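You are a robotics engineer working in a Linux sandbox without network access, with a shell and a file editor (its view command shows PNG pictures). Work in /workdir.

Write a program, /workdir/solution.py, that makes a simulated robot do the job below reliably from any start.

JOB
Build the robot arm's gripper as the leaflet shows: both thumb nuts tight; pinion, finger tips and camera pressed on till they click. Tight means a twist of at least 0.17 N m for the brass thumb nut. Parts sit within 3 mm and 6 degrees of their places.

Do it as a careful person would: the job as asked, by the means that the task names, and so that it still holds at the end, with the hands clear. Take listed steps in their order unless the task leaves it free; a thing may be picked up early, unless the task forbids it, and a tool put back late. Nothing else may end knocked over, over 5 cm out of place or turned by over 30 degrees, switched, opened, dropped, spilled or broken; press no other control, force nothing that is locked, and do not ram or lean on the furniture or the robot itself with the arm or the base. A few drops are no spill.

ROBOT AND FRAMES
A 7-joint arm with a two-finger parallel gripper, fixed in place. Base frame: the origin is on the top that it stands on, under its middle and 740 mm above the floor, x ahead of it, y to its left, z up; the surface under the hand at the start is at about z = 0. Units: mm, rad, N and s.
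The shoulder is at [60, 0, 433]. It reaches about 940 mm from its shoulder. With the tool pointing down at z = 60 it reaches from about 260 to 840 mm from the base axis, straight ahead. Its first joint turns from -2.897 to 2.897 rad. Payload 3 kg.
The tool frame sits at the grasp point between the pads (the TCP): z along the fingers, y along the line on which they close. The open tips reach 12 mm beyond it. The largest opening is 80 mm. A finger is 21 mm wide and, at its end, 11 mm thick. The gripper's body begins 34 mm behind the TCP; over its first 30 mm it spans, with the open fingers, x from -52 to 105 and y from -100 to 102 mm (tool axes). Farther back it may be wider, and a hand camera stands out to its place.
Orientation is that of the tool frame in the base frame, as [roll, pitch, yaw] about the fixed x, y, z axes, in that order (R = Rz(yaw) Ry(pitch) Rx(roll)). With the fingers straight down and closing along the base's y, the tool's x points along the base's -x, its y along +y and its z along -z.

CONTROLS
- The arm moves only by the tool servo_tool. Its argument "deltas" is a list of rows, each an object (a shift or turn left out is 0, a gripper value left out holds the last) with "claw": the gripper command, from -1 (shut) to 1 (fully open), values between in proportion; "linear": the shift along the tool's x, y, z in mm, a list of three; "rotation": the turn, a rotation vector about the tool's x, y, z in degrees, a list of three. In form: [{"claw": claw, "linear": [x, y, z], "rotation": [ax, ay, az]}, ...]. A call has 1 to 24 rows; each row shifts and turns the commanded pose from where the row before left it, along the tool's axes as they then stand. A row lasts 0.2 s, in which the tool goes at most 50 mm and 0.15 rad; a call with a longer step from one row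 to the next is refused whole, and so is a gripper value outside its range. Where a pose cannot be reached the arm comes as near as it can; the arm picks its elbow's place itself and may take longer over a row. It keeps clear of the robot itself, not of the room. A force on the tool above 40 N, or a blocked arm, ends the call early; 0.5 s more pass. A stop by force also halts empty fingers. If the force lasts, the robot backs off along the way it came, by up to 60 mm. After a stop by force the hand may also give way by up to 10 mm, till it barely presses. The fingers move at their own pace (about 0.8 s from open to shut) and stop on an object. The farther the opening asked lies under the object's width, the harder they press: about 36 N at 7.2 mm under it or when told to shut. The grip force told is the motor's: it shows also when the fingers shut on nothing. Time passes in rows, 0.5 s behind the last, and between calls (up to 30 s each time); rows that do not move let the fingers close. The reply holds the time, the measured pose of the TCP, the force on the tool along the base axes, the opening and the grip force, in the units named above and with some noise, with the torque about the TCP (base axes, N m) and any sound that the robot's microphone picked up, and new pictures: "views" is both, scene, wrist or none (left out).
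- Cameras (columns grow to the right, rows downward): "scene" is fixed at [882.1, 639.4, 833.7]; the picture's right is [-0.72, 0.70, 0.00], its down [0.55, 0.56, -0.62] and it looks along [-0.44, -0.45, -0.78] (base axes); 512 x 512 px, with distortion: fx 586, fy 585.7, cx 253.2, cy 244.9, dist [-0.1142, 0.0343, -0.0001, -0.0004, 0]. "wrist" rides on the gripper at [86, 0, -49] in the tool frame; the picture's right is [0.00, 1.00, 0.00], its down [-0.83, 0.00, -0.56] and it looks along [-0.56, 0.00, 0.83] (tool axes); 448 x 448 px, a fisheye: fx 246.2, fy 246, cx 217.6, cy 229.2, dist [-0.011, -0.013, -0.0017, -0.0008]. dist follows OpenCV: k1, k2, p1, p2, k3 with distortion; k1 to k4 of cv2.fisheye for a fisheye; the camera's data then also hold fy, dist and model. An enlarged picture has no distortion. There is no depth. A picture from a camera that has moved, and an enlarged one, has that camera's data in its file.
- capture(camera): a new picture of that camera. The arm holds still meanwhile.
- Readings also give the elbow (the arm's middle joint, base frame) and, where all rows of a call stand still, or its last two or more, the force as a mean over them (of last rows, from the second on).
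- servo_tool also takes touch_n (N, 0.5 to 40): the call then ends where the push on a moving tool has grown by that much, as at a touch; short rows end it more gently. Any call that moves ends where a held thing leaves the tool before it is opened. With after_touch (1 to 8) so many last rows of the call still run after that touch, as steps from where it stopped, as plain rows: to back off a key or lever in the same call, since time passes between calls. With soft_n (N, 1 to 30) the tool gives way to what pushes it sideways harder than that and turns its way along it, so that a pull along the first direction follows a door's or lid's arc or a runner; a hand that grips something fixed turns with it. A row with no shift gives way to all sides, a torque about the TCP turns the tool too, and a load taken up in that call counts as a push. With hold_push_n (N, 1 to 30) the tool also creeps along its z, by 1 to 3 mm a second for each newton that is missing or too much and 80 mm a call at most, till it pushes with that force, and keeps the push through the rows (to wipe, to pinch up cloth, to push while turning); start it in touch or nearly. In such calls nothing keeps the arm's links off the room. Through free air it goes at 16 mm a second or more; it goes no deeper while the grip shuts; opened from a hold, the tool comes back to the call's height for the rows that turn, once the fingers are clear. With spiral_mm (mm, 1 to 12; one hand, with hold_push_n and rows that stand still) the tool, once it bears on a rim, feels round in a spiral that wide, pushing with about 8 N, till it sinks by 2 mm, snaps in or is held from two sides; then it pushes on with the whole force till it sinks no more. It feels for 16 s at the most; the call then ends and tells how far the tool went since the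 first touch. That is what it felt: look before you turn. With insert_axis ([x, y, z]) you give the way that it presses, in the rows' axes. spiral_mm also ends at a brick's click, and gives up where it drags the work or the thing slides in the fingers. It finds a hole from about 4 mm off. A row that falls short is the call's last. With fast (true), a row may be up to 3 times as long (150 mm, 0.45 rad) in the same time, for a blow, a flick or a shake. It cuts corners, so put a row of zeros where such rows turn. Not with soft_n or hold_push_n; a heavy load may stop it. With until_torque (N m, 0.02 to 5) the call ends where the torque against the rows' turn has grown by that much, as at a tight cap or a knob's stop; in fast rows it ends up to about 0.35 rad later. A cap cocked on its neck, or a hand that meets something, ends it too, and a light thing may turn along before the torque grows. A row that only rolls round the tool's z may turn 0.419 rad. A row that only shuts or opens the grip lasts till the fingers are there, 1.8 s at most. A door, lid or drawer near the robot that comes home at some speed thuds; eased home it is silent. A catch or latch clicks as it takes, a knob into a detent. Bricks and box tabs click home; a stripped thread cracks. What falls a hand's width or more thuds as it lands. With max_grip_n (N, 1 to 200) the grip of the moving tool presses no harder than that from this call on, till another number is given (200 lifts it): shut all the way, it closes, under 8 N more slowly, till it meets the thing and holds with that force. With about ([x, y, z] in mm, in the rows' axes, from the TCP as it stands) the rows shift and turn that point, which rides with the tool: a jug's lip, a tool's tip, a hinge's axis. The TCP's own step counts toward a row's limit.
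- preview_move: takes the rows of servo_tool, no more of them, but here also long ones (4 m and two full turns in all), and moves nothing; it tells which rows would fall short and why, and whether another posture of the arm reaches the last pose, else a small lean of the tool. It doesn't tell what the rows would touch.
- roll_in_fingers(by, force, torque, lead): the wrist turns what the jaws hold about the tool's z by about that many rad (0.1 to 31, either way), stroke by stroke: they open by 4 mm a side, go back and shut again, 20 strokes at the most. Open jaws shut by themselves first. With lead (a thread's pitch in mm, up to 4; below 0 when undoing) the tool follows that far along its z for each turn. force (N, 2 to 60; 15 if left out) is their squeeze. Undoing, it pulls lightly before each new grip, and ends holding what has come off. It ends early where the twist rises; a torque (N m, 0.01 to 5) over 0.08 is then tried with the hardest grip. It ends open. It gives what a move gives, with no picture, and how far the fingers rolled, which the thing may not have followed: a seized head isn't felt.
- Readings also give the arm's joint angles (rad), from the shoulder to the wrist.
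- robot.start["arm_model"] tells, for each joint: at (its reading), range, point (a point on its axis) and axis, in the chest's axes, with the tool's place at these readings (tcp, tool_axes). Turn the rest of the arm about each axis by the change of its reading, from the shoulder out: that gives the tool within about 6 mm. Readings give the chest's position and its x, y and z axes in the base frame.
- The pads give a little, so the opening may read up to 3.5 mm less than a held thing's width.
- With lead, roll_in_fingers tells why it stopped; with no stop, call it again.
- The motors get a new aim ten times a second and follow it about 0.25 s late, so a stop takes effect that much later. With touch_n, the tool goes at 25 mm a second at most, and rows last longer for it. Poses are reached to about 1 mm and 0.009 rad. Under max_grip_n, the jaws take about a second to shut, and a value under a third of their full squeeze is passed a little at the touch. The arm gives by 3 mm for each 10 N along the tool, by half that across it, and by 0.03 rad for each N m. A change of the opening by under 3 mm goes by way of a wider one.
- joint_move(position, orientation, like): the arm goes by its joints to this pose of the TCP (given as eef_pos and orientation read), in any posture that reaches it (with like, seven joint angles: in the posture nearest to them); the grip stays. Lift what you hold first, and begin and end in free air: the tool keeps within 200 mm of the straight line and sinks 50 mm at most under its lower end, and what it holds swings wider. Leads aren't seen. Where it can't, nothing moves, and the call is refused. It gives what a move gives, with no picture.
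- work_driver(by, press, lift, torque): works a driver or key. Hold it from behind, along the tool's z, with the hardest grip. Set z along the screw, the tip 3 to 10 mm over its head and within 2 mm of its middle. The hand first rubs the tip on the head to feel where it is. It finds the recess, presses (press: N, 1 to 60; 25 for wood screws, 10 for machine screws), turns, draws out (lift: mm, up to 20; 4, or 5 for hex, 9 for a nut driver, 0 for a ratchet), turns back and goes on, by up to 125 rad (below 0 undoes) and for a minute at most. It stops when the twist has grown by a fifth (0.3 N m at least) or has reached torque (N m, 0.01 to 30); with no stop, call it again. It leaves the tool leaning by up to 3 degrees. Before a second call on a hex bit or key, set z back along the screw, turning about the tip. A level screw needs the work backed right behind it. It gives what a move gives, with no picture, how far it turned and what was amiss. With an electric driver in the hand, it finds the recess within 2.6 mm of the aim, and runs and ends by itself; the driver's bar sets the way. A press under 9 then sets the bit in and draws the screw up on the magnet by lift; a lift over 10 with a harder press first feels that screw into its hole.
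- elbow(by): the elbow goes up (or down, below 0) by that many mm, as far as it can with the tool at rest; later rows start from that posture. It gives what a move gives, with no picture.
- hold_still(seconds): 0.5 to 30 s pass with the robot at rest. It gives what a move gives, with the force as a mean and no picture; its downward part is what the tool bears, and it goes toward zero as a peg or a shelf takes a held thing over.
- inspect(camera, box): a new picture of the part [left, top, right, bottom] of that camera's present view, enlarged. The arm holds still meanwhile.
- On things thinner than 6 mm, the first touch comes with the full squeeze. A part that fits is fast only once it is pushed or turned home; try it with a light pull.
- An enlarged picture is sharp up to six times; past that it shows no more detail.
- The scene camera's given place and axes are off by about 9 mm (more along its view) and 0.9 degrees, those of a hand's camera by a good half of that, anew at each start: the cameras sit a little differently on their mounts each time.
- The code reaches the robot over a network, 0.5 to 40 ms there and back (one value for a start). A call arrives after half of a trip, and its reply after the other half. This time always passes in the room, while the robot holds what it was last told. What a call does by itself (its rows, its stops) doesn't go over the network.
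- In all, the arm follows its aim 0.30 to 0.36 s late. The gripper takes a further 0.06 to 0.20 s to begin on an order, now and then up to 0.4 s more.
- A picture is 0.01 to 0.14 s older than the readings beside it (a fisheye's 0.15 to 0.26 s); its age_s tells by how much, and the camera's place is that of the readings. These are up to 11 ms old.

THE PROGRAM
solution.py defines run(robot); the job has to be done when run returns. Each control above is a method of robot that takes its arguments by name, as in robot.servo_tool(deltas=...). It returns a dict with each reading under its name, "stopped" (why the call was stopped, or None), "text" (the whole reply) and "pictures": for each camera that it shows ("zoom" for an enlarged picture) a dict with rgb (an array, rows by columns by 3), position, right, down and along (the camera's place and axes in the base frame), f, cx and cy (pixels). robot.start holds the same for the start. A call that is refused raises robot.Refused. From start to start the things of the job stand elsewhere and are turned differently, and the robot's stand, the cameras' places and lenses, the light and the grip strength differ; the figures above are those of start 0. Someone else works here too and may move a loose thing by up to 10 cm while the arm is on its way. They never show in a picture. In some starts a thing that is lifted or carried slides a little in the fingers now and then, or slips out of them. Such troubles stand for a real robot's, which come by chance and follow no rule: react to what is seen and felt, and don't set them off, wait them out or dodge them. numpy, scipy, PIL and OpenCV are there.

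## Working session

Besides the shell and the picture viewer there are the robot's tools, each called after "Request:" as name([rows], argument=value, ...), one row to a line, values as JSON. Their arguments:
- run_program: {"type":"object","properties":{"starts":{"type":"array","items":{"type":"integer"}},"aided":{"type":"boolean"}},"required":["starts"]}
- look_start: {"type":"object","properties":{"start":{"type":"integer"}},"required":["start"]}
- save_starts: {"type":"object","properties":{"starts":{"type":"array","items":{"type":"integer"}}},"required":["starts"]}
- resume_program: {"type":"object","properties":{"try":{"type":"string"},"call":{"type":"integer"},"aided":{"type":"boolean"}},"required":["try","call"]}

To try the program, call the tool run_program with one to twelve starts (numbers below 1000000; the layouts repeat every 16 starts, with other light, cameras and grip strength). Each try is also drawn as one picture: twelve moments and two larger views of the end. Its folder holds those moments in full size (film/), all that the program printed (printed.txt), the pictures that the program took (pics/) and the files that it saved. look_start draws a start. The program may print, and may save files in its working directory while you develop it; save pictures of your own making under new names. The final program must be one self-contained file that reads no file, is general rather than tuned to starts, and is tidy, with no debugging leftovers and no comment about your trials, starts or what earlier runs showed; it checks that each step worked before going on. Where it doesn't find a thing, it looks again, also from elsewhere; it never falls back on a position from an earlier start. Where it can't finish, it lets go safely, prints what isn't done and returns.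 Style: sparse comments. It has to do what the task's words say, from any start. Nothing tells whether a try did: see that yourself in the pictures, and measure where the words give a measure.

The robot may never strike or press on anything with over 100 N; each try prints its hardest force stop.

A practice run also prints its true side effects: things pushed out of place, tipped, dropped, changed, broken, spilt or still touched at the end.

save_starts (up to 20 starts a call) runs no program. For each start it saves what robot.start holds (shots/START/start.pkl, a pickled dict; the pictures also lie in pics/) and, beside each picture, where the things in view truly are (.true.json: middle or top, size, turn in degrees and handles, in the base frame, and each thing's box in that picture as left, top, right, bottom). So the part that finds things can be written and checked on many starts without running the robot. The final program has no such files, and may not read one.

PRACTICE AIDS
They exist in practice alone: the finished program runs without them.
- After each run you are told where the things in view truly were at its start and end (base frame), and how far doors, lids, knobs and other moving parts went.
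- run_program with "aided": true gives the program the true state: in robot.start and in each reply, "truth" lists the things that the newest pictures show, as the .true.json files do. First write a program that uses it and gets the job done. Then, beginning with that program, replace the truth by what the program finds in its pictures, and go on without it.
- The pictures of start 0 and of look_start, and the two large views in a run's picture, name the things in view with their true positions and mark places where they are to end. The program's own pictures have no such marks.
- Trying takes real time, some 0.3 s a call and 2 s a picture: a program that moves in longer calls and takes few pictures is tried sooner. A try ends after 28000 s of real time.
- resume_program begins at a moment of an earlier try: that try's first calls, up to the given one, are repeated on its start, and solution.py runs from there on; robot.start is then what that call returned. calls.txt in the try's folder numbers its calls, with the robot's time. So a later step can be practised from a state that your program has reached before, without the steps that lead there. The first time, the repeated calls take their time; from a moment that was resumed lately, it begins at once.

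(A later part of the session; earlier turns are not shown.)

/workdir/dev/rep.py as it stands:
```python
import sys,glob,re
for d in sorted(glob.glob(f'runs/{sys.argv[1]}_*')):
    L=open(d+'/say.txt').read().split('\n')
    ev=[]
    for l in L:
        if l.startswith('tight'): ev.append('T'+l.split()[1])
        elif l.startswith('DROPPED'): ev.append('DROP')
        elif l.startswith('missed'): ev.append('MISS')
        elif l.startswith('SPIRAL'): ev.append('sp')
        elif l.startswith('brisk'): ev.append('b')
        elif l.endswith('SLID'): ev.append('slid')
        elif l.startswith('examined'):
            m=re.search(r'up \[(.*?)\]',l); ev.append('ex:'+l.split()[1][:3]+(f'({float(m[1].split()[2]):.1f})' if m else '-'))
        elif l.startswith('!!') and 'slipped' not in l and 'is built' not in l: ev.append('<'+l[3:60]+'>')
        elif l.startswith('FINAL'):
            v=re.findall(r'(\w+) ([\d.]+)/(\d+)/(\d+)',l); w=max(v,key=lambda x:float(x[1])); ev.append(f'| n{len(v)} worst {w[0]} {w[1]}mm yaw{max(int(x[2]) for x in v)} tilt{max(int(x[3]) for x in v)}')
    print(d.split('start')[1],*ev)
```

Request:
run_program(starts=[67,73,76,77,78,79,80,81,82,83,84,85], aided=true)

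```text
start 67: the program ran to its end; ended at 934 s after 559 calls; force stops 0; side effects: none; picture: runs/047_start67/film.png
truly, at the start (base frame, mm): black gripper servo middle [493.0, -200.0, 23.0], turned -26.0 degrees; blue toothed jaw middle [673.0, -553.0, 29.0], turned 127.0 degrees; blue toothed jaw middle [476.0, -452.0, 29.0], turned 86.0 degrees; grey bridge plate middle [237.0, -139.0, 8.0], turned 120.0 degrees; orange pinion middle [645.0, -401.0, 6.0], turned -179.0 degrees; red finger tip middle [497.0, -366.0, 12.0], turned 46.0 degrees; red finger tip middle [255.0, 31.0, 12.0], turned -39.0 degrees; brass thumb nut middle [395.0, -184.0, 8.0], turned 153.0 degrees; brass thumb nut middle [327.0, -143.0, 7.0], turned 84.0 degrees; green camera middle [435.0, -74.0, 14.0], turned -35.0 degrees
truly, at the end (base frame, mm): black gripper servo middle [411.0, -283.0, 30.0], turned 136.0 degrees; blue toothed jaw middle [408.0, -296.0, 63.0], turned 135.0 degrees; blue toothed jaw middle [427.0, -283.0, 63.0], turned -45.0 degrees; grey bridge plate middle [418.0, -290.0, 67.0], turned 135.0 degrees; red finger tip middle [445.0, -317.0, 90.0], turned -45.0 degrees; red finger tip middle [390.0, -263.0, 90.0], turned -45.0 degrees; brass thumb nut middle [385.0, -322.0, 71.0], turned 55.0 degrees; brass thumb nut middle [450.0, -257.0, 71.0], turned -149.0 degrees; green camera middle [487.0, -291.0, 48.0], turned -45.0 degrees; leaflet middle [214.0, -469.0, 133.0], turned 132.0 degrees
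Jaw 2: the jaw slipped out of the fingers.
The gripper is built.

start 73: the program ran to its end; ended at 840 s after 481 calls; force stops 0; side effects: none; picture: runs/047_start73/film.png
truly, at the start (base frame, mm): black gripper servo middle [728.0, 74.0, 23.0], turned 68.0 degrees; blue toothed jaw middle [534.0, 269.0, 29.0], turned -67.0 degrees; blue toothed jaw middle [830.0, 207.0, 29.0], turned -86.0 degrees; grey bridge plate middle [375.0, 219.0, 8.0], turned -73.0 degrees; orange pinion middle [606.0, 79.0, 6.0], turned 164.0 degrees; red finger tip middle [597.0, 252.0, 12.0], turned 180.0 degrees; red finger tip middle [645.0, 143.0, 12.0], turned -64.0 degrees; brass thumb nut middle [417.0, 26.0, 7.0], turned 20.0 degrees; brass thumb nut middle [287.0, 310.0, 7.0], turned 165.0 degrees; green camera middle [440.0, 287.0, 14.0], turned -112.0 degrees; leaflet middle [543.0, -173.0, 133.0], turned -167.0 degrees
truly, at the end (base frame, mm): black gripper servo middle [490.0, 140.0, 30.0], turned 180.0 degrees; blue toothed jaw middle [503.0, 152.0, 63.0], turned 0.0 degrees; blue toothed jaw middle [498.0, 128.0, 63.0], turned -180.0 degrees; grey bridge plate middle [499.0, 139.0, 67.0], turned -180.0 degrees; orange pinion middle [500.0, 140.0, 52.0], turned 157.0 degrees; red finger tip middle [539.0, 140.0, 90.0], turned 180.0 degrees; red finger tip middle [462.0, 140.0, 90.0], turned 0.0 degrees; brass thumb nut middle [500.0, 186.0, 71.0], turned 158.0 degrees; brass thumb nut middle [500.0, 94.0, 71.0], turned 135.0 degrees; green camera middle [550.0, 188.0, 48.0], turned -90.0 degrees; leaflet middle [543.0, -173.0, 133.0], turned -167.0 degrees
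Jaw 2: the jaw slipped out of the fingers.
The gripper is built.

start 76: the program ran to its end; ended at 827 s after 475 calls; force stops 0; side effects: none; picture: runs/047_start76/film.png
truly, at the start (base frame, mm): black gripper servo middle [640.0, 121.0, 23.0], turned -155.0 degrees; blue toothed jaw middle [747.0, 57.0, 29.0], turned 104.0 degrees; blue toothed jaw middle [758.0, 261.0, 29.0], turned -56.0 degrees; grey bridge plate middle [153.0, 122.0, 8.0], turned -85.0 degrees; orange pinion middle [579.0, 278.0, 6.0], turned 165.0 degrees; red finger tip middle [370.0, 154.0, 12.0], turned 142.0 degrees; red finger tip middle [432.0, 42.0, 12.0], turned -172.0 degrees; brass thumb nut middle [332.0, 201.0, 7.0], turned -17.0 degrees; brass thumb nut middle [347.0, 45.0, 7.0], turned -63.0 degrees; green camera middle [380.0, 237.0, 14.0], turned -140.0 degrees; leaflet middle [515.0, -139.0, 133.0], turned -179.0 degrees
truly, at the end (base frame, mm): black gripper servo middle [490.0, 140.0, 30.0], turned 180.0 degrees; blue toothed jaw middle [503.0, 151.0, 63.0], turned 0.0 degrees; blue toothed jaw middle [499.0, 128.0, 63.0], turned -180.0 degrees; grey bridge plate middle [500.0, 140.0, 67.0], turned -180.0 degrees; red finger tip middle [463.0, 140.0, 90.0], turned -180.0 degrees; red finger tip middle [538.0, 140.0, 90.0], turned 180.0 degrees; brass thumb nut middle [500.0, 186.0, 71.0], turned 145.0 degrees; brass thumb nut middle [500.0, 94.0, 71.0], turned 44.0 degrees; green camera middle [550.0, 188.0, 48.0], turned -180.0 degrees; leaflet middle [515.0, -139.0, 133.0], turned -179.0 degrees
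The gripper is built.

start 77: the program ran to its end; ended at 862 s after 525 calls; force stops 0; side effects: none; picture: runs/047_start77/film.png
truly, at the start (base frame, mm): black gripper servo middle [477.0, -414.0, 23.0], turned 38.0 degrees; blue toothed jaw middle [220.0, -247.0, 29.0], turned -174.0 degrees; blue toothed jaw middle [252.0, -40.0, 29.0], turned 70.0 degrees; grey bridge plate middle [668.0, -409.0, 8.0], turned 19.0 degrees; orange pinion middle [286.0, -112.0, 6.0], turned -63.0 degrees; red finger tip middle [352.0, -377.0, 12.0], turned -16.0 degrees; red finger tip middle [477.0, -485.0, 12.0], turned -82.0 degrees; brass thumb nut middle [416.0, -161.0, 7.0], turned 143.0 degrees; brass thumb nut middle [666.0, -516.0, 7.0], turned 144.0 degrees; green camera middle [530.0, -281.0, 14.0], turned -156.0 degrees
truly, at the end (base frame, mm): black gripper servo middle [403.0, -318.0, 30.0], turned -45.0 degrees; blue toothed jaw middle [406.0, -305.0, 63.0], turned -45.0 degrees; blue toothed jaw middle [386.0, -318.0, 63.0], turned 135.0 degrees; grey bridge plate middle [396.0, -311.0, 67.0], turned -45.0 degrees; orange pinion middle [396.0, -311.0, 52.0], turned -44.0 degrees; red finger tip middle [369.0, -285.0, 90.0], turned -45.0 degrees; red finger tip middle [422.0, -338.0, 90.0], turned -45.0 degrees; brass thumb nut middle [363.0, -344.0, 71.0], turned -169.0 degrees; brass thumb nut middle [428.0, -279.0, 71.0], turned 99.0 degrees; green camera middle [327.0, -310.0, 48.0], turned 45.0 degrees; leaflet middle [557.0, -65.0, 133.0], turned -50.0 degrees
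Jaw 2: the jaw is not where it was seen.
The gripper is built.

start 78: the program ran to its end; ended at 840 s after 512 calls; force stops 0; side effects: none; picture: runs/047_start78/film.png
truly, at the start (base frame, mm): black gripper servo middle [636.0, 317.0, 23.0], turned -13.0 degrees; blue toothed jaw middle [735.0, 84.0, 29.0], turned -24.0 degrees; blue toothed jaw middle [467.0, 290.0, 29.0], turned -26.0 degrees; grey bridge plate middle [158.0, 179.0, 8.0], turned -145.0 degrees; orange pinion middle [753.0, 214.0, 6.0], turned 113.0 degrees; red finger tip middle [251.0, 347.0, 12.0], turned 43.0 degrees; red finger tip middle [228.0, 270.0, 12.0], turned 170.0 degrees; brass thumb nut middle [379.0, 90.0, 7.0], turned 125.0 degrees; brass thumb nut middle [316.0, 280.0, 7.0], turned 146.0 degrees; green camera middle [313.0, 164.0, 14.0], turned 159.0 degrees; leaflet middle [563.0, -111.0, 133.0], turned 174.0 degrees
truly, at the end (base frame, mm): black gripper servo middle [490.0, 190.0, 30.0], turned 180.0 degrees; blue toothed jaw middle [497.0, 178.0, 63.0], turned -179.0 degrees; blue toothed jaw middle [502.0, 202.0, 63.0], turned 0.0 degrees; grey bridge plate middle [501.0, 190.0, 67.0], turned 180.0 degrees; orange pinion middle [500.0, 190.0, 52.0], turned 112.0 degrees; red finger tip middle [461.0, 190.0, 90.0], turned 0.0 degrees; red finger tip middle [538.0, 190.0, 90.0], turned -180.0 degrees; brass thumb nut middle [500.0, 236.0, 71.0], turned -115.0 degrees; brass thumb nut middle [500.0, 144.0, 71.0], turned 125.0 degrees; green camera middle [550.0, 238.0, 48.0], turned 180.0 degrees; leaflet middle [563.0, -111.0, 133.0], turned 174.0 degrees
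Bridge plate: the bridge is not where it was seen.
The gripper is built.

start 79: the program ran to its end; ended at 1257 s after 715 calls; force stops 0; side effects: none; picture: runs/047_start79/film.png
truly, at the start (base frame, mm): black gripper servo middle [100.0, 371.0, 23.0], turned 63.0 degrees; blue toothed jaw middle [402.0, 749.0, 29.0], turned 179.0 degrees; blue toothed jaw middle [536.0, 661.0, 29.0], turned -165.0 degrees; grey bridge plate middle [221.0, 303.0, 8.0], turned -83.0 degrees; orange pinion middle [307.0, 581.0, 6.0], turned 71.0 degrees; red finger tip middle [337.0, 399.0, 12.0], turned 131.0 degrees; red finger tip middle [261.0, 131.0, 12.0], turned -31.0 degrees; brass thumb nut middle [-48.0, 295.0, 7.0], turned 63.0 degrees; brass thumb nut middle [29.0, 337.0, 7.0], turned -124.0 degrees; green camera middle [123.0, 267.0, 14.0], turned -8.0 degrees; leaflet middle [529.0, 298.0, 133.0], turned -144.0 degrees
truly, at the end (base frame, mm): black gripper servo middle [247.0, 445.0, 30.0], turned -134.0 degrees; blue toothed jaw middle [247.0, 462.0, 63.0], turned 45.0 degrees; blue toothed jaw middle [261.0, 443.0, 63.0], turned -135.0 degrees; grey bridge plate middle [254.0, 453.0, 67.0], turned -135.0 degrees; red finger tip middle [280.0, 479.0, 90.0], turned -135.0 degrees; red finger tip middle [228.0, 426.0, 90.0], turned 45.0 degrees; brass thumb nut middle [287.0, 420.0, 71.0], turned -149.0 degrees; brass thumb nut middle [222.0, 485.0, 71.0], turned 34.0 degrees; green camera middle [256.0, 522.0, 48.0], turned -135.0 degrees; leaflet middle [529.0, 298.0, 133.0], turned -144.0 degrees
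Jaw 1: the jaw slipped out of the fingers.
Jaw 2: the jaw slipped out of the fingers.
Thumb nut 2: the nut is not where it was seen.
The gripper is built.

start 80: the program ran to its end; ended at 334 s after 250 calls; force stops 0; side effects: none; picture: runs/047_start80/film.png
truly, at the start (base frame, mm): black gripper servo middle [559.0, 328.0, 23.0], turned 78.0 degrees; blue toothed jaw middle [782.0, 256.0, 29.0], turned 73.0 degrees; blue toothed jaw middle [328.0, 145.0, 29.0], turned 17.0 degrees; grey bridge plate middle [145.0, 198.0, 8.0], turned -3.0 degrees; orange pinion middle [502.0, 74.0, 6.0], turned -92.0 degrees; red finger tip middle [355.0, 291.0, 12.0], turned -165.0 degrees; red finger tip middle [402.0, 183.0, 12.0], turned 26.0 degrees; brass thumb nut middle [579.0, 264.0, 7.0], turned -120.0 degrees; brass thumb nut middle [372.0, 337.0, 7.0], turned 147.0 degrees; green camera middle [438.0, 314.0, 14.0], turned -22.0 degrees; leaflet middle [388.0, -107.0, 133.0], turned 180.0 degrees
truly, at the end (base frame, mm): black gripper servo middle [490.0, 190.0, 30.0], turned 179.0 degrees; blue toothed jaw middle [498.0, 179.0, 63.0], turned 180.0 degrees; blue toothed jaw middle [503.0, 202.0, 63.0], turned 0.0 degrees; grey bridge plate middle [91.0, 117.0, 8.0], turned -4.0 degrees; orange pinion middle [500.0, 190.0, 52.0], turned -46.0 degrees; red finger tip middle [355.0, 291.0, 12.0], turned -165.0 degrees; red finger tip middle [402.0, 183.0, 12.0], turned 26.0 degrees; brass thumb nut middle [579.0, 264.0, 7.0], turned -120.0 degrees; brass thumb nut middle [372.0, 337.0, 7.0], turned 147.0 degrees; green camera middle [438.0, 314.0, 14.0], turned -22.0 degrees; leaflet middle [388.0, -107.0, 133.0], turned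 180.0 degrees
Bridge plate: the bridge is not where it was seen.
Stopped: no loose bridge was found.
Not fitted: bridge plate, thumb nut 1, thumb nut 2, finger tip 1, finger tip 2, camera.

start 81: the program ran to its end; ended at 871 s after 513 calls; force stops 0; side effects: none; picture: runs/047_start81/film.png
truly, at the start (base frame, mm): black gripper servo middle [629.0, 198.0, 23.0], turned -66.0 degrees; blue toothed jaw middle [624.0, 276.0, 29.0], turned -165.0 degrees; blue toothed jaw middle [525.0, 61.0, 29.0], turned 50.0 degrees; grey bridge plate middle [372.0, 101.0, 8.0], turned 71.0 degrees; orange pinion middle [322.0, 245.0, 6.0], turned -60.0 degrees; red finger tip middle [235.0, 109.0, 12.0], turned 112.0 degrees; red finger tip middle [340.0, 344.0, 12.0], turned -149.0 degrees; brass thumb nut middle [544.0, 228.0, 8.0], turned 107.0 degrees; brass thumb nut middle [399.0, 275.0, 7.0], turned -107.0 degrees; green camera middle [250.0, 218.0, 14.0], turned 18.0 degrees; leaflet middle [434.0, -116.0, 133.0], turned 177.0 degrees
truly, at the end (base frame, mm): black gripper servo middle [440.0, 190.0, 30.0], turned 180.0 degrees; blue toothed jaw middle [447.0, 179.0, 63.0], turned 180.0 degrees; blue toothed jaw middle [453.0, 201.0, 63.0], turned 1.0 degrees; grey bridge plate middle [450.0, 190.0, 67.0], turned 0.0 degrees; red finger tip middle [412.0, 190.0, 90.0], turned 0.0 degrees; red finger tip middle [489.0, 190.0, 90.0], turned -180.0 degrees; brass thumb nut middle [450.0, 144.0, 71.0], turned 94.0 degrees; brass thumb nut middle [450.0, 236.0, 71.0], turned -22.0 degrees; green camera middle [500.0, 238.0, 48.0], turned -90.0 degrees; leaflet middle [434.0, -116.0, 133.0], turned 177.0 degrees
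The gripper is built.

start 82: the program ran to its end; ended at 1007 s after 584 calls; force stops 0; side effects: none; picture: runs/047_start82/film.png
truly, at the start (base frame, mm): black gripper servo middle [275.0, 6.0, 23.0], turned -16.0 degrees; blue toothed jaw middle [424.0, 48.0, 29.0], turned -73.0 degrees; blue toothed jaw middle [501.0, 116.0, 29.0], turned -42.0 degrees; grey bridge plate middle [548.0, 506.0, 8.0], turned 74.0 degrees; orange pinion middle [561.0, 226.0, 6.0], turned 172.0 degrees; red finger tip middle [552.0, 155.0, 12.0], turned 26.0 degrees; red finger tip middle [649.0, 411.0, 12.0], turned 97.0 degrees; brass thumb nut middle [625.0, 272.0, 7.0], turned -178.0 degrees; brass thumb nut middle [310.0, 318.0, 7.0], turned -21.0 degrees; green camera middle [581.0, 291.0, 14.0], turned -131.0 degrees
truly, at the end (base frame, mm): black gripper servo middle [460.0, 262.0, 30.0], turned 46.0 degrees; blue toothed jaw middle [446.0, 264.0, 63.0], turned 44.0 degrees; blue toothed jaw middle [459.0, 245.0, 63.0], turned -134.0 degrees; grey bridge plate middle [453.0, 255.0, 67.0], turned 45.0 degrees; red finger tip middle [426.0, 228.0, 90.0], turned 45.0 degrees; red finger tip middle [480.0, 281.0, 90.0], turned 45.0 degrees; brass thumb nut middle [420.0, 287.0, 71.0], turned 52.0 degrees; brass thumb nut middle [485.0, 222.0, 71.0], turned 41.0 degrees; green camera middle [451.0, 185.0, 48.0], turned 135.0 degrees; leaflet middle [223.0, 470.0, 133.0], turned 41.0 degrees
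Thumb nut 1: the nut slipped out of the fingers.
The gripper is built.

start 83: the program ran to its end; ended at 917 s after 559 calls; force stops 0; side effects: none; picture: runs/047_start83/film.png
truly, at the start (base frame, mm): black gripper servo middle [493.0, -200.0, 23.0], turned -26.0 degrees; blue toothed jaw middle [673.0, -553.0, 29.0], turned 127.0 degrees; blue toothed jaw middle [476.0, -452.0, 29.0], turned 86.0 degrees; grey bridge plate middle [237.0, -139.0, 8.0], turned 120.0 degrees; orange pinion middle [645.0, -401.0, 6.0], turned -179.0 degrees; red finger tip middle [497.0, -366.0, 12.0], turned 46.0 degrees; red finger tip middle [255.0, 31.0, 12.0], turned -39.0 degrees; brass thumb nut middle [395.0, -184.0, 8.0], turned 153.0 degrees; brass thumb nut middle [327.0, -143.0, 7.0], turned 84.0 degrees; green camera middle [435.0, -74.0, 14.0], turned -35.0 degrees; leaflet middle [214.0, -469.0, 133.0], turned 132.0 degrees
truly, at the end (base frame, mm): black gripper servo middle [411.0, -283.0, 30.0], turned 135.0 degrees; blue toothed jaw middle [407.0, -296.0, 63.0], turned 135.0 degrees; blue toothed jaw middle [427.0, -284.0, 63.0], turned -45.0 degrees; grey bridge plate middle [416.0, -290.0, 67.0], turned 135.0 degrees; red finger tip middle [444.0, -317.0, 90.0], turned -45.0 degrees; red finger tip middle [390.0, -263.0, 90.0], turned -45.0 degrees; brass thumb nut middle [385.0, -322.0, 71.0], turned 130.0 degrees; brass thumb nut middle [450.0, -257.0, 71.0], turned -135.0 degrees; green camera middle [487.0, -291.0, 48.0], turned -45.0 degrees; leaflet middle [214.0, -469.0, 133.0], turned 132.0 degrees
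The gripper is built.

start 84: the program ran to its end; ended at 814 s after 476 calls; force stops 0; side effects: none; picture: runs/047_start84/film.png
truly, at the start (base frame, mm): black gripper servo middle [561.0, 79.0, 23.0], turned 151.0 degrees; blue toothed jaw middle [683.0, 189.0, 29.0], turned -125.0 degrees; blue toothed jaw middle [818.0, 237.0, 29.0], turned 128.0 degrees; grey bridge plate middle [374.0, 180.0, 8.0], turned -155.0 degrees; orange pinion middle [651.0, 279.0, 6.0], turned 168.0 degrees; red finger tip middle [535.0, 258.0, 12.0], turned -105.0 degrees; red finger tip middle [382.0, 54.0, 12.0], turned 173.0 degrees; brass thumb nut middle [450.0, 330.0, 7.0], turned 128.0 degrees; brass thumb nut middle [217.0, 261.0, 7.0], turned -107.0 degrees; green camera middle [342.0, 287.0, 14.0], turned 76.0 degrees
truly, at the end (base frame, mm): black gripper servo middle [490.0, 190.0, 30.0], turned -180.0 degrees; blue toothed jaw middle [503.0, 201.0, 63.0], turned 1.0 degrees; blue toothed jaw middle [498.0, 178.0, 63.0], turned -180.0 degrees; grey bridge plate middle [501.0, 190.0, 67.0], turned 180.0 degrees; orange pinion middle [500.0, 190.0, 52.0], turned 157.0 degrees; red finger tip middle [539.0, 190.0, 90.0], turned 180.0 degrees; red finger tip middle [462.0, 190.0, 90.0], turned 0.0 degrees; brass thumb nut middle [500.0, 236.0, 71.0], turned -25.0 degrees; brass thumb nut middle [500.0, 144.0, 71.0], turned 44.0 degrees; green camera middle [550.0, 238.0, 48.0], turned 90.0 degrees; leaflet middle [585.0, -87.0, 133.0], turned -178.0 degrees
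Finger tip 2: the tip is not where it was seen.
The gripper is built.

start 85: the program ran to its end; ended at 882 s after 531 calls; force stops 0; side effects: none; picture: runs/047_start85/film.png
truly, at the start (base frame, mm): black gripper servo middle [480.0, 297.0, 23.0], turned -89.0 degrees; blue toothed jaw middle [381.0, 258.0, 29.0], turned 139.0 degrees; blue toothed jaw middle [564.0, 278.0, 29.0], turned 14.0 degrees; grey bridge plate middle [144.0, 135.0, 8.0], turned -63.0 degrees; orange pinion middle [628.0, 133.0, 6.0], turned 75.0 degrees; red finger tip middle [237.0, 263.0, 12.0], turned 4.0 degrees; red finger tip middle [454.0, 212.0, 12.0], turned -34.0 degrees; brass thumb nut middle [329.0, 181.0, 7.0], turned 13.0 degrees; brass thumb nut middle [283.0, 241.0, 7.0], turned 122.0 degrees; green camera middle [288.0, -53.0, 14.0], turned 113.0 degrees
truly, at the end (base frame, mm): black gripper servo middle [440.0, 140.0, 30.0], turned -180.0 degrees; blue toothed jaw middle [453.0, 151.0, 63.0], turned 0.0 degrees; blue toothed jaw middle [449.0, 129.0, 63.0], turned -180.0 degrees; grey bridge plate middle [450.0, 141.0, 67.0], turned 0.0 degrees; red finger tip middle [413.0, 140.0, 90.0], turned 0.0 degrees; red finger tip middle [489.0, 140.0, 90.0], turned 0.0 degrees; brass thumb nut middle [450.0, 94.0, 71.0], turned 149.0 degrees; brass thumb nut middle [450.0, 186.0, 71.0], turned -91.0 degrees; green camera middle [500.0, 188.0, 48.0], turned -91.0 degrees; leaflet middle [544.0, -160.0, 133.0], turned -173.0 degrees
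Thumb nut 2: the nut is not where it was seen.
The gripper is built.
```

```bash
cd /workdir; python3 dev/rep.py 047; grep -A40 "== bridge" runs/047_start80/say.txt | cut -c1-160;  grep -B3 -A25 "== thumb nut 2" runs/047_start79/say.txt | cut -c1-160
```

```text
67 DROP ex:jaw(1.0) slid T0.220 slid T0.043 T0.237 | n10 worst nut 1.2mm yaw1 tilt0
73 DROP ex:jaw(1.0) T0.250 T0.243 | n10 worst bri 1.5mm yaw0 tilt0
76 slid T0.273 slid T0.243 slid | n10 worst jaw 1.6mm yaw0 tilt0
77 <Jaw 2: the jaw is not where it was seen.> T0.283 T0.277 | n10 worst nut 1.1mm yaw0 tilt0
78 <Bridge plate: the bridge is not where it was seen.> T0.260 T0.257 | n10 worst nut 1.3mm yaw1 tilt0
79 DROP ex:jaw(0.9) ex:jaw(0.9) ex:jaw(1.0) ex:jaw(1.0) ex:jaw(1.0) DROP ex:jaw(-0.0) ex:jaw(1.0) T0.280 <Thumb nut 2: the nut is not where it was seen.> T0.243 sp | n10 worst tip 1.5mm yaw1 tilt0
80 <Bridge plate: the bridge is not where it was seen.> ex:bri- ex:bri- <Stopped: no loose bridge was found.> <Not fitted: bridge plate, thumb nut 1, thumb nut 2, finge>
81 T0.243 T0.243 slid | n10 worst nut 1.1mm yaw1 tilt0
82 slid DROP ex:nut(-1.0) ex:nut(-0.0) ex:nut(1.0) T0.273 ex:nut(1.0) T0.253 slid sp b | n10 worst nut 1.4mm yaw1 tilt0
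83 T0.247 T0.253 sp | n10 worst bri 1.3mm yaw0 tilt0
84 T0.263 T0.247 <Finger tip 2: the tip is not where it was seen.> | n10 worst nut 1.0mm yaw1 tilt0
85 T0.257 <Thumb nut 2: the nut is not where it was seen.> T0.260 b | n10 worst jaw 1.7mm yaw1 tilt0
== bridge plate 243.6
located bridge [145.5 197.4] -4 0.7 0.85
shift bridge ((0, 0, 7), 0.88, -4, 0)
close [-0.  0.] -0.002 0.0
!! Bridge plate: the bridge is not where it was seen.
examined bridge nothing 2
examined bridge nothing 3
!! Stopped: no loose bridge was found.
!! Not fitted: bridge plate, thumb nut 1, thumb nut 2, finger tip 1, finger tip 2, camera.
stroke 0.11 750.8 [-0.1 45.9 79. ] F [ 0.7 -1.   0.2] w 23.9
tight 0.280 35.3 [0.1, 0.21, 0.32, 0.31] 764.9 [ 0.1 46.  78.9] F [ 0.4 -0.7  0.6] w 23.4
seated [ 0.1 -0.2] -0.005 0.87 [(array([-0.1, 45.7, 71.7]), 34.0, 0)]
== thumb nut 2 769.5
located nut [-48.2 295.4] 7 0.92 1.0
shift nut ((0, 0, 4), -0.2, 0, 0)
close [ 0.2 -0.2] 0.021 0.96
down 786.4 [-324.8  103.7   18.3] F [ 0.8 -0.1 -0.2] w 38.3
set down 795.7 [-285.8   72.6   17.9] F [-0.4 -0.4 -0.8] w 23.7 stopped in row 13: the force on the tool changed b
located nut [ -0.  300.6] 4 0.91 1.0
close [0. 0.] 0.0 0.0
!! Thumb nut 2: the nut is not where it was seen.
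located nut [-46.1 343.5] 7 0.95 0.78
shift nut ((0, 0, 4), 0.1, 0, 0)
close [-0.4  0.1] -0.023 0.88
down 833.9 [-289.7  135.5   17.8] F [ 0.5 -0.1 -0.6] w 38.3
set down 840.7 [-270.3  125.    17.7] F [0.6 0.9 0.9] w 23.7 stopped in row 13: the force on the tool changed b
located nut [-24.7 349. ] -7 0.93 1.0
close [-0.1 -0.2] 0.017 0.91
down 859.1 [-270.4  124.7   15.8] F [0.1 0.6 0. ] w 38.7
held [0.5 0.  0.1] [0.2 0.  0. ] 0.79 w 23.6 24.3 ('true', array([-0. , -0.2,  0. ]), 1)
slide [-0.  0. -0.] [ 0. -0.  0.] 0.0 0.88 0.89 ('true', array([-0.1, -0. , -0.5]), 1) 
in 879.1 [ -0.  -46.2  85.3] F [-0.1  0.  -0.1] w 23.3 stopped in row 5: the force on the tool changed by
pressed, left 6.7 881.0 [ -0.  -46.2  85.3] F [-1.  -1.7  4.6] w 23.3
stroke 0.01 891.6 [  0.  -46.1  84.7] F [ 0.3 -0.8 -0.7] w 23.8
stroke 0.03 910.0 [  0.  -45.7  83.5] F [-0.3  0.6  0.2] w 23.9
stroke 0.03 928.2 [ -0.2 -45.9  83.4] F [0.5 0.6 0.5] w 24.1
stroke 0.04 946.4 [  0.  -45.8  82.7] F [ 0.3 -0.1  0.3] w 24.3
stroke 0.01 964.7 [ -0.1 -45.7  81.3] F [-0.8 -0.7  0.6] w 24.3
```

View /workdir/runs/047_start80/film.png

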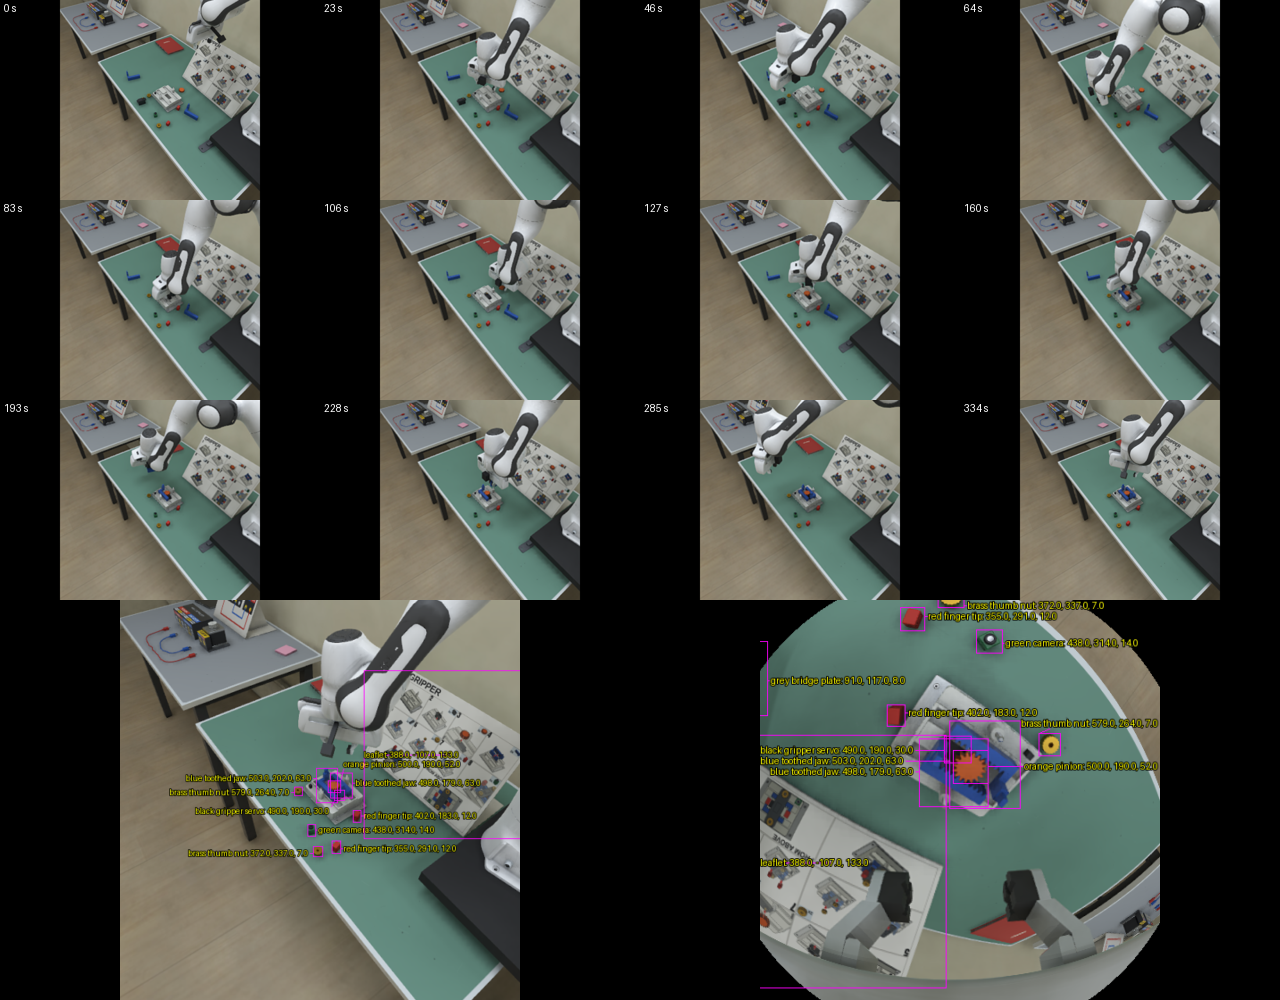

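Request:
run_program(starts=[86,87,88,89,90,91,92,93,94,95,96,97], aided=true)

```text
start 86: the program ran to its end; ended at 847 s after 525 calls; force stops 0; side effects: none; picture: runs/048_start86/film.png
truly, at the start (base frame, mm): black gripper servo middle [253.0, -129.0, 23.0], turned -5.0 degrees; blue toothed jaw middle [442.0, -215.0, 29.0], turned 173.0 degrees; blue toothed jaw middle [548.0, -218.0, 29.0], turned 0.0 degrees; grey bridge plate middle [618.0, -75.0, 8.0], turned 34.0 degrees; orange pinion middle [312.0, -194.0, 6.0], turned -170.0 degrees; red finger tip middle [599.0, -165.0, 12.0], turned 135.0 degrees; red finger tip middle [811.0, -152.0, 12.0], turned -55.0 degrees; brass thumb nut middle [682.0, -184.0, 7.0], turned -40.0 degrees; brass thumb nut middle [495.0, -271.0, 7.0], turned -92.0 degrees; green camera middle [648.0, -277.0, 14.0], turned -105.0 degrees; leaflet middle [476.0, 129.0, 133.0], turned -1.0 degrees
truly, at the end (base frame, mm): black gripper servo middle [511.0, -140.0, 30.0], turned 0.0 degrees; blue toothed jaw middle [498.0, -151.0, 63.0], turned -180.0 degrees; blue toothed jaw middle [502.0, -128.0, 63.0], turned 0.0 degrees; grey bridge plate middle [500.0, -140.0, 67.0], turned 0.0 degrees; red finger tip middle [463.0, -140.0, 90.0], turned 0.0 degrees; red finger tip middle [538.0, -139.0, 90.0], turned 0.0 degrees; brass thumb nut middle [500.0, -94.0, 71.0], turned -74.0 degrees; brass thumb nut middle [500.0, -186.0, 71.0], turned -41.0 degrees; green camera middle [450.0, -188.0, 48.0], turned -180.0 degrees; leaflet middle [476.0, 129.0, 133.0], turned -1.0 degrees
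The gripper is built.

start 87: the program ran to its end; ended at 870 s after 513 calls; force stops 0; side effects: none; picture: runs/048_start87/film.png
truly, at the start (base frame, mm): black gripper servo middle [422.0, 164.0, 23.0], turned 65.0 degrees; blue toothed jaw middle [470.0, 246.0, 29.0], turned -49.0 degrees; blue toothed jaw middle [659.0, 449.0, 29.0], turned 25.0 degrees; grey bridge plate middle [108.0, 169.0, 8.0], turned -6.0 degrees; orange pinion middle [505.0, 504.0, 6.0], turned 14.0 degrees; red finger tip middle [225.0, 111.0, 12.0], turned -78.0 degrees; red finger tip middle [343.0, 32.0, 12.0], turned -142.0 degrees; brass thumb nut middle [227.0, 270.0, 7.0], turned -46.0 degrees; brass thumb nut middle [310.0, 397.0, 7.0], turned -28.0 degrees; green camera middle [240.0, 223.0, 14.0], turned 86.0 degrees; leaflet middle [594.0, 68.0, 133.0], turned -135.0 degrees
truly, at the end (base frame, mm): black gripper servo middle [389.0, 304.0, 30.0], turned -135.0 degrees; blue toothed jaw middle [390.0, 322.0, 63.0], turned 45.0 degrees; blue toothed jaw middle [403.0, 301.0, 63.0], turned -135.0 degrees; grey bridge plate middle [396.0, 312.0, 67.0], turned 45.0 degrees; red finger tip middle [423.0, 339.0, 90.0], turned -135.0 degrees; red finger tip middle [370.0, 284.0, 90.0], turned -135.0 degrees; brass thumb nut middle [363.0, 344.0, 71.0], turned 71.0 degrees; brass thumb nut middle [429.0, 279.0, 71.0], turned -163.0 degrees; green camera middle [397.0, 380.0, 48.0], turned 45.0 degrees; leaflet middle [594.0, 68.0, 133.0], turned -135.0 degrees
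The gripper is built.

start 88: the program ran to its end; ended at 920 s after 549 calls; force stops 0; side effects: none; picture: runs/048_start88/film.png
truly, at the start (base frame, mm): black gripper servo middle [553.0, 80.0, 23.0], turned -129.0 degrees; blue toothed jaw middle [339.0, 249.0, 29.0], turned 72.0 degrees; blue toothed jaw middle [860.0, 235.0, 29.0], turned 104.0 degrees; grey bridge plate middle [275.0, 79.0, 8.0], turned 118.0 degrees; orange pinion middle [700.0, 240.0, 6.0], turned -180.0 degrees; red finger tip middle [375.0, 159.0, 12.0], turned 48.0 degrees; red finger tip middle [243.0, 324.0, 12.0], turned 162.0 degrees; brass thumb nut middle [465.0, 313.0, 7.0], turned 29.0 degrees; brass thumb nut middle [401.0, 216.0, 7.0], turned 6.0 degrees; green camera middle [455.0, 79.0, 14.0], turned -21.0 degrees
truly, at the end (base frame, mm): black gripper servo middle [490.0, 190.0, 30.0], turned -179.0 degrees; blue toothed jaw middle [503.0, 201.0, 63.0], turned 1.0 degrees; blue toothed jaw middle [499.0, 178.0, 63.0], turned 180.0 degrees; grey bridge plate middle [500.0, 190.0, 67.0], turned 180.0 degrees; red finger tip middle [538.0, 190.0, 90.0], turned 0.0 degrees; red finger tip middle [463.0, 190.0, 90.0], turned 180.0 degrees; brass thumb nut middle [500.0, 236.0, 71.0], turned -117.0 degrees; brass thumb nut middle [500.0, 144.0, 71.0], turned 170.0 degrees; green camera middle [550.0, 238.0, 48.0], turned 0.0 degrees; leaflet middle [542.0, -124.0, 133.0], turned -171.0 degrees
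Bridge plate: the bridge is not where it was seen.
Finger tip 2: the tip slipped out of the fingers.
The gripper is built.

start 89: the program ran to its end; ended at 782 s after 472 calls; force stops 0; side effects: none; picture: runs/048_start89/film.png
truly, at the start (base frame, mm): black gripper servo middle [728.0, 74.0, 23.0], turned 68.0 degrees; blue toothed jaw middle [534.0, 269.0, 29.0], turned -67.0 degrees; blue toothed jaw middle [830.0, 207.0, 29.0], turned -86.0 degrees; grey bridge plate middle [375.0, 219.0, 8.0], turned -73.0 degrees; orange pinion middle [606.0, 79.0, 6.0], turned 164.0 degrees; red finger tip middle [597.0, 252.0, 12.0], turned 180.0 degrees; red finger tip middle [645.0, 143.0, 12.0], turned -64.0 degrees; brass thumb nut middle [417.0, 26.0, 7.0], turned 20.0 degrees; brass thumb nut middle [287.0, 310.0, 7.0], turned 165.0 degrees; green camera middle [440.0, 287.0, 14.0], turned -112.0 degrees; leaflet middle [543.0, -173.0, 133.0], turned -167.0 degrees
truly, at the end (base frame, mm): black gripper servo middle [490.0, 140.0, 30.0], turned 179.0 degrees; blue toothed jaw middle [503.0, 151.0, 63.0], turned 1.0 degrees; blue toothed jaw middle [498.0, 129.0, 63.0], turned 180.0 degrees; grey bridge plate middle [500.0, 141.0, 67.0], turned 180.0 degrees; red finger tip middle [539.0, 140.0, 90.0], turned 180.0 degrees; red finger tip middle [463.0, 141.0, 90.0], turned 0.0 degrees; brass thumb nut middle [500.0, 186.0, 71.0], turned 158.0 degrees; brass thumb nut middle [500.0, 94.0, 71.0], turned 138.0 degrees; green camera middle [550.0, 188.0, 48.0], turned -90.0 degrees; leaflet middle [543.0, -173.0, 133.0], turned -167.0 degrees
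Jaw 2: the jaw is not where it was seen.
The gripper is built.

start 90: the program ran to its end; ended at 881 s after 551 calls; force stops 0; side effects: none; picture: runs/048_start90/film.png
truly, at the start (base frame, mm): black gripper servo middle [656.0, 285.0, 23.0], turned -122.0 degrees; blue toothed jaw middle [405.0, 114.0, 29.0], turned 103.0 degrees; blue toothed jaw middle [733.0, 24.0, 29.0], turned -4.0 degrees; grey bridge plate middle [183.0, 137.0, 8.0], turned -37.0 degrees; orange pinion middle [679.0, 143.0, 6.0], turned 177.0 degrees; red finger tip middle [176.0, 234.0, 12.0], turned 119.0 degrees; red finger tip middle [441.0, 226.0, 12.0], turned -59.0 degrees; brass thumb nut middle [381.0, 284.0, 7.0], turned 41.0 degrees; brass thumb nut middle [352.0, 226.0, 7.0], turned -136.0 degrees; green camera middle [447.0, -17.0, 14.0], turned -62.0 degrees
truly, at the end (base frame, mm): black gripper servo middle [490.0, 140.0, 30.0], turned -179.0 degrees; blue toothed jaw middle [502.0, 151.0, 63.0], turned 1.0 degrees; blue toothed jaw middle [498.0, 129.0, 63.0], turned 180.0 degrees; grey bridge plate middle [500.0, 139.0, 67.0], turned -180.0 degrees; red finger tip middle [462.0, 140.0, 90.0], turned 0.0 degrees; red finger tip middle [538.0, 140.0, 90.0], turned 0.0 degrees; brass thumb nut middle [500.0, 94.0, 71.0], turned 4.0 degrees; brass thumb nut middle [500.0, 186.0, 71.0], turned -169.0 degrees; green camera middle [550.0, 188.0, 48.0], turned 89.0 degrees; leaflet middle [424.0, -156.0, 133.0], turned 177.0 degrees
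The gripper is built.

start 91: the program ran to its end; ended at 854 s after 525 calls; force stops 0; side effects: none; picture: runs/048_start91/film.png
truly, at the start (base frame, mm): black gripper servo middle [645.0, 110.0, 23.0], turned 141.0 degrees; blue toothed jaw middle [739.0, 322.0, 29.0], turned -18.0 degrees; blue toothed jaw middle [767.0, 104.0, 29.0], turned -28.0 degrees; grey bridge plate middle [185.0, 82.0, 8.0], turned -156.0 degrees; orange pinion middle [596.0, 340.0, 6.0], turned -16.0 degrees; red finger tip middle [340.0, 260.0, 12.0], turned 160.0 degrees; red finger tip middle [652.0, 191.0, 12.0], turned -48.0 degrees; brass thumb nut middle [242.0, 269.0, 7.0], turned 152.0 degrees; brass thumb nut middle [498.0, 303.0, 7.0], turned 77.0 degrees; green camera middle [387.0, 220.0, 14.0], turned 8.0 degrees
truly, at the end (base frame, mm): black gripper servo middle [490.0, 190.0, 30.0], turned -180.0 degrees; blue toothed jaw middle [502.0, 202.0, 63.0], turned 0.0 degrees; blue toothed jaw middle [497.0, 179.0, 63.0], turned -180.0 degrees; grey bridge plate middle [500.0, 189.0, 67.0], turned 180.0 degrees; red finger tip middle [537.0, 190.0, 90.0], turned -180.0 degrees; red finger tip middle [462.0, 190.0, 90.0], turned 0.0 degrees; brass thumb nut middle [500.0, 144.0, 71.0], turned 110.0 degrees; brass thumb nut middle [500.0, 236.0, 71.0], turned 118.0 degrees; green camera middle [550.0, 238.0, 48.0], turned 90.0 degrees; leaflet middle [527.0, -66.0, 133.0], turned -180.0 degrees
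Jaw 2: the jaw is not where it was seen.
Camera: it has slid in the fingers.
The gripper is built.

start 92: the program ran to its end; ended at 1013 s after 582 calls; force stops 0; side effects: none; picture: runs/048_start92/film.png
truly, at the start (base frame, mm): black gripper servo middle [640.0, 121.0, 23.0], turned -155.0 degrees; blue toothed jaw middle [747.0, 57.0, 29.0], turned 104.0 degrees; blue toothed jaw middle [758.0, 261.0, 29.0], turned -56.0 degrees; grey bridge plate middle [153.0, 122.0, 8.0], turned -85.0 degrees; orange pinion middle [579.0, 278.0, 6.0], turned 165.0 degrees; red finger tip middle [370.0, 154.0, 12.0], turned 142.0 degrees; red finger tip middle [432.0, 42.0, 12.0], turned -172.0 degrees; brass thumb nut middle [332.0, 201.0, 7.0], turned -17.0 degrees; brass thumb nut middle [347.0, 45.0, 7.0], turned -63.0 degrees; green camera middle [380.0, 237.0, 14.0], turned -140.0 degrees; leaflet middle [515.0, -139.0, 133.0], turned -179.0 degrees
truly, at the end (base frame, mm): black gripper servo middle [490.0, 140.0, 30.0], turned -179.0 degrees; blue toothed jaw middle [497.0, 129.0, 63.0], turned 180.0 degrees; blue toothed jaw middle [502.0, 151.0, 63.0], turned 1.0 degrees; grey bridge plate middle [500.0, 140.0, 67.0], turned -180.0 degrees; red finger tip middle [538.0, 140.0, 90.0], turned -180.0 degrees; red finger tip middle [462.0, 140.0, 90.0], turned 0.0 degrees; brass thumb nut middle [500.0, 186.0, 71.0], turned 139.0 degrees; brass thumb nut middle [500.0, 94.0, 71.0], turned 46.0 degrees; green camera middle [550.0, 188.0, 48.0], turned -180.0 degrees; leaflet middle [515.0, -139.0, 133.0], turned -179.0 degrees
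Bridge plate: the bridge slipped out of the fingers.
Bridge plate: the bridge is not where it was seen.
The gripper is built.

start 93: the program ran to its end; ended at 984 s after 615 calls; force stops 0; side effects: none; picture: runs/048_start93/film.png
truly, at the start (base frame, mm): black gripper servo middle [477.0, -414.0, 23.0], turned 38.0 degrees; blue toothed jaw middle [220.0, -247.0, 29.0], turned -174.0 degrees; blue toothed jaw middle [252.0, -40.0, 29.0], turned 70.0 degrees; grey bridge plate middle [668.0, -409.0, 8.0], turned 19.0 degrees; orange pinion middle [286.0, -112.0, 6.0], turned -63.0 degrees; red finger tip middle [352.0, -377.0, 12.0], turned -16.0 degrees; red finger tip middle [477.0, -485.0, 12.0], turned -82.0 degrees; brass thumb nut middle [416.0, -161.0, 7.0], turned 143.0 degrees; brass thumb nut middle [666.0, -516.0, 7.0], turned 144.0 degrees; green camera middle [530.0, -281.0, 14.0], turned -156.0 degrees; leaflet middle [557.0, -65.0, 133.0], turned -50.0 degrees; notebook middle [332.0, 262.0, 7.0], turned 39.0 degrees
truly, at the end (base frame, mm): black gripper servo middle [403.0, -319.0, 30.0], turned -45.0 degrees; blue toothed jaw middle [386.0, -318.0, 63.0], turned 135.0 degrees; blue toothed jaw middle [405.0, -304.0, 63.0], turned -45.0 degrees; grey bridge plate middle [397.0, -311.0, 67.0], turned -45.0 degrees; orange pinion middle [396.0, -311.0, 52.0], turned -44.0 degrees; red finger tip middle [369.0, -285.0, 90.0], turned -45.0 degrees; red finger tip middle [423.0, -337.0, 90.0], turned -45.0 degrees; brass thumb nut middle [363.0, -344.0, 71.0], turned -172.0 degrees; brass thumb nut middle [428.0, -279.0, 71.0], turned 98.0 degrees; green camera middle [327.0, -310.0, 48.0], turned 45.0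 degrees; leaflet middle [557.0, -65.0, 133.0], turned -50.0 degrees
Finger tip 2: the tip slipped out of the fingers.
The gripper is built.

start 94: the program ran to its end; ended at 1014 s after 601 calls; force stops 0; side effects: none; picture: runs/048_start94/film.png
truly, at the start (base frame, mm): black gripper servo middle [636.0, 317.0, 23.0], turned -13.0 degrees; blue toothed jaw middle [735.0, 84.0, 29.0], turned -24.0 degrees; blue toothed jaw middle [467.0, 290.0, 29.0], turned -26.0 degrees; grey bridge plate middle [158.0, 179.0, 8.0], turned -145.0 degrees; orange pinion middle [753.0, 214.0, 6.0], turned 113.0 degrees; red finger tip middle [251.0, 347.0, 12.0], turned 43.0 degrees; red finger tip middle [228.0, 270.0, 12.0], turned 170.0 degrees; brass thumb nut middle [379.0, 90.0, 7.0], turned 125.0 degrees; brass thumb nut middle [316.0, 280.0, 7.0], turned 146.0 degrees; green camera middle [313.0, 164.0, 14.0], turned 159.0 degrees; leaflet middle [563.0, -111.0, 133.0], turned 174.0 degrees
truly, at the end (base frame, mm): black gripper servo middle [490.0, 190.0, 30.0], turned 179.0 degrees; blue toothed jaw middle [497.0, 179.0, 63.0], turned -180.0 degrees; blue toothed jaw middle [502.0, 202.0, 63.0], turned 0.0 degrees; grey bridge plate middle [500.0, 190.0, 67.0], turned 180.0 degrees; red finger tip middle [462.0, 190.0, 90.0], turned 0.0 degrees; red finger tip middle [538.0, 190.0, 90.0], turned 180.0 degrees; brass thumb nut middle [500.0, 236.0, 71.0], turned -119.0 degrees; brass thumb nut middle [500.0, 144.0, 71.0], turned -65.0 degrees; green camera middle [550.0, 238.0, 48.0], turned -180.0 degrees; leaflet middle [563.0, -111.0, 133.0], turned 174.0 degrees
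Pinion: the pinion slipped out of the fingers.
Jaw 1: the jaw slipped out of the fingers.
Bridge plate: the fingers did not close on the bridge.
Thumb nut 1: the nut slipped out of the fingers.
The gripper is built.

start 95: the program ran to its end; ended at 916 s after 512 calls; force stops 0; side effects: none; picture: runs/048_start95/film.png
truly, at the start (base frame, mm): black gripper servo middle [100.0, 371.0, 23.0], turned 63.0 degrees; blue toothed jaw middle [402.0, 749.0, 29.0], turned 179.0 degrees; blue toothed jaw middle [536.0, 660.0, 29.0], turned -165.0 degrees; grey bridge plate middle [221.0, 303.0, 8.0], turned -83.0 degrees; orange pinion middle [307.0, 581.0, 6.0], turned 71.0 degrees; red finger tip middle [337.0, 399.0, 12.0], turned 131.0 degrees; red finger tip middle [261.0, 131.0, 12.0], turned -31.0 degrees; brass thumb nut middle [-48.0, 295.0, 7.0], turned 63.0 degrees; brass thumb nut middle [29.0, 337.0, 7.0], turned -124.0 degrees; green camera middle [123.0, 267.0, 14.0], turned -8.0 degrees; leaflet middle [529.0, 298.0, 133.0], turned -144.0 degrees
truly, at the end (base frame, mm): black gripper servo middle [108.0, 361.0, 10.0], turned -145.0 degrees; blue toothed jaw middle [402.0, 749.0, 29.0], turned 179.0 degrees; blue toothed jaw middle [536.0, 660.0, 29.0], turned -165.0 degrees; grey bridge plate middle [221.0, 302.0, 8.0], turned -82.0 degrees; orange pinion middle [307.0, 581.0, 6.0], turned 71.0 degrees; red finger tip middle [337.0, 399.0, 12.0], turned 131.0 degrees; red finger tip middle [261.0, 131.0, 12.0], turned -31.0 degrees; brass thumb nut middle [-48.0, 295.0, 7.0], turned 63.0 degrees; brass thumb nut middle [29.0, 337.0, 7.0], turned -124.0 degrees; green camera middle [123.0, 267.0, 14.0], turned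 -8.0 degrees; leaflet middle [529.0, 298.0, 133.0], turned -144.0 degrees
Servo: the servo slipped out of the fingers.
Servo: the fingers did not close on the servo.
Servo: the fingers did not close on the servo.
Servo: the servo slipped out of the fingers.
Servo: the servo is not where it was seen.
Servo: the fingers did not close on the servo.
Servo: the servo is not where it was seen.
Servo: the servo is not where it was seen.
Servo: the servo is not where it was seen.
Servo: the servo is not where it was seen.
Servo: the servo is not where it was seen.
Stopped: the servo could not be fitted.
Not fitted: servo, pinion, jaw 1, jaw 2, bridge plate, thumb nut 1, thumb nut 2, finger tip 1, finger tip 2, camera.

start 96: the program ran to its end; ended at 871 s after 524 calls; force stops 0; side effects: none; picture: runs/048_start96/film.png
truly, at the start (base frame, mm): black gripper servo middle [559.0, 328.0, 23.0], turned 78.0 degrees; blue toothed jaw middle [782.0, 256.0, 29.0], turned 73.0 degrees; blue toothed jaw middle [328.0, 145.0, 29.0], turned 17.0 degrees; grey bridge plate middle [145.0, 198.0, 8.0], turned -3.0 degrees; orange pinion middle [502.0, 74.0, 6.0], turned -92.0 degrees; red finger tip middle [355.0, 291.0, 12.0], turned -165.0 degrees; red finger tip middle [402.0, 183.0, 12.0], turned 26.0 degrees; brass thumb nut middle [579.0, 264.0, 7.0], turned -120.0 degrees; brass thumb nut middle [372.0, 337.0, 7.0], turned 147.0 degrees; green camera middle [438.0, 314.0, 14.0], turned -22.0 degrees; leaflet middle [388.0, -107.0, 133.0], turned 180.0 degrees
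truly, at the end (base frame, mm): black gripper servo middle [490.0, 190.0, 30.0], turned 179.0 degrees; blue toothed jaw middle [497.0, 178.0, 63.0], turned -179.0 degrees; blue toothed jaw middle [504.0, 201.0, 63.0], turned 0.0 degrees; grey bridge plate middle [500.0, 190.0, 67.0], turned 0.0 degrees; orange pinion middle [500.0, 190.0, 52.0], turned -46.0 degrees; red finger tip middle [539.0, 190.0, 90.0], turned 180.0 degrees; red finger tip middle [462.0, 190.0, 90.0], turned 0.0 degrees; brass thumb nut middle [500.0, 236.0, 71.0], turned 25.0 degrees; brass thumb nut middle [500.0, 144.0, 71.0], turned 105.0 degrees; green camera middle [550.0, 238.0, 48.0], turned -90.0 degrees; leaflet middle [388.0, -107.0, 133.0], turned 180.0 degrees
The gripper is built.

start 97: the program ran to its end; ended at 874 s after 513 calls; force stops 0; side effects: none; picture: runs/048_start97/film.png
truly, at the start (base frame, mm): black gripper servo middle [629.0, 198.0, 23.0], turned -66.0 degrees; blue toothed jaw middle [624.0, 276.0, 29.0], turned -165.0 degrees; blue toothed jaw middle [525.0, 61.0, 29.0], turned 50.0 degrees; grey bridge plate middle [372.0, 101.0, 8.0], turned 71.0 degrees; orange pinion middle [322.0, 245.0, 6.0], turned -60.0 degrees; red finger tip middle [235.0, 109.0, 12.0], turned 112.0 degrees; red finger tip middle [340.0, 344.0, 12.0], turned -149.0 degrees; brass thumb nut middle [544.0, 228.0, 8.0], turned 107.0 degrees; brass thumb nut middle [399.0, 275.0, 7.0], turned -107.0 degrees; green camera middle [250.0, 218.0, 14.0], turned 18.0 degrees
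truly, at the end (base frame, mm): black gripper servo middle [440.0, 190.0, 30.0], turned 180.0 degrees; blue toothed jaw middle [453.0, 201.0, 63.0], turned 1.0 degrees; blue toothed jaw middle [448.0, 179.0, 63.0], turned 180.0 degrees; grey bridge plate middle [450.0, 191.0, 67.0], turned 0.0 degrees; red finger tip middle [413.0, 190.0, 90.0], turned 0.0 degrees; red finger tip middle [488.0, 190.0, 90.0], turned -180.0 degrees; brass thumb nut middle [450.0, 144.0, 71.0], turned 93.0 degrees; brass thumb nut middle [450.0, 236.0, 71.0], turned -36.0 degrees; green camera middle [500.0, 238.0, 48.0], turned -90.0 degrees; leaflet middle [434.0, -116.0, 133.0], turned 177.0 degrees
The gripper is built.
```

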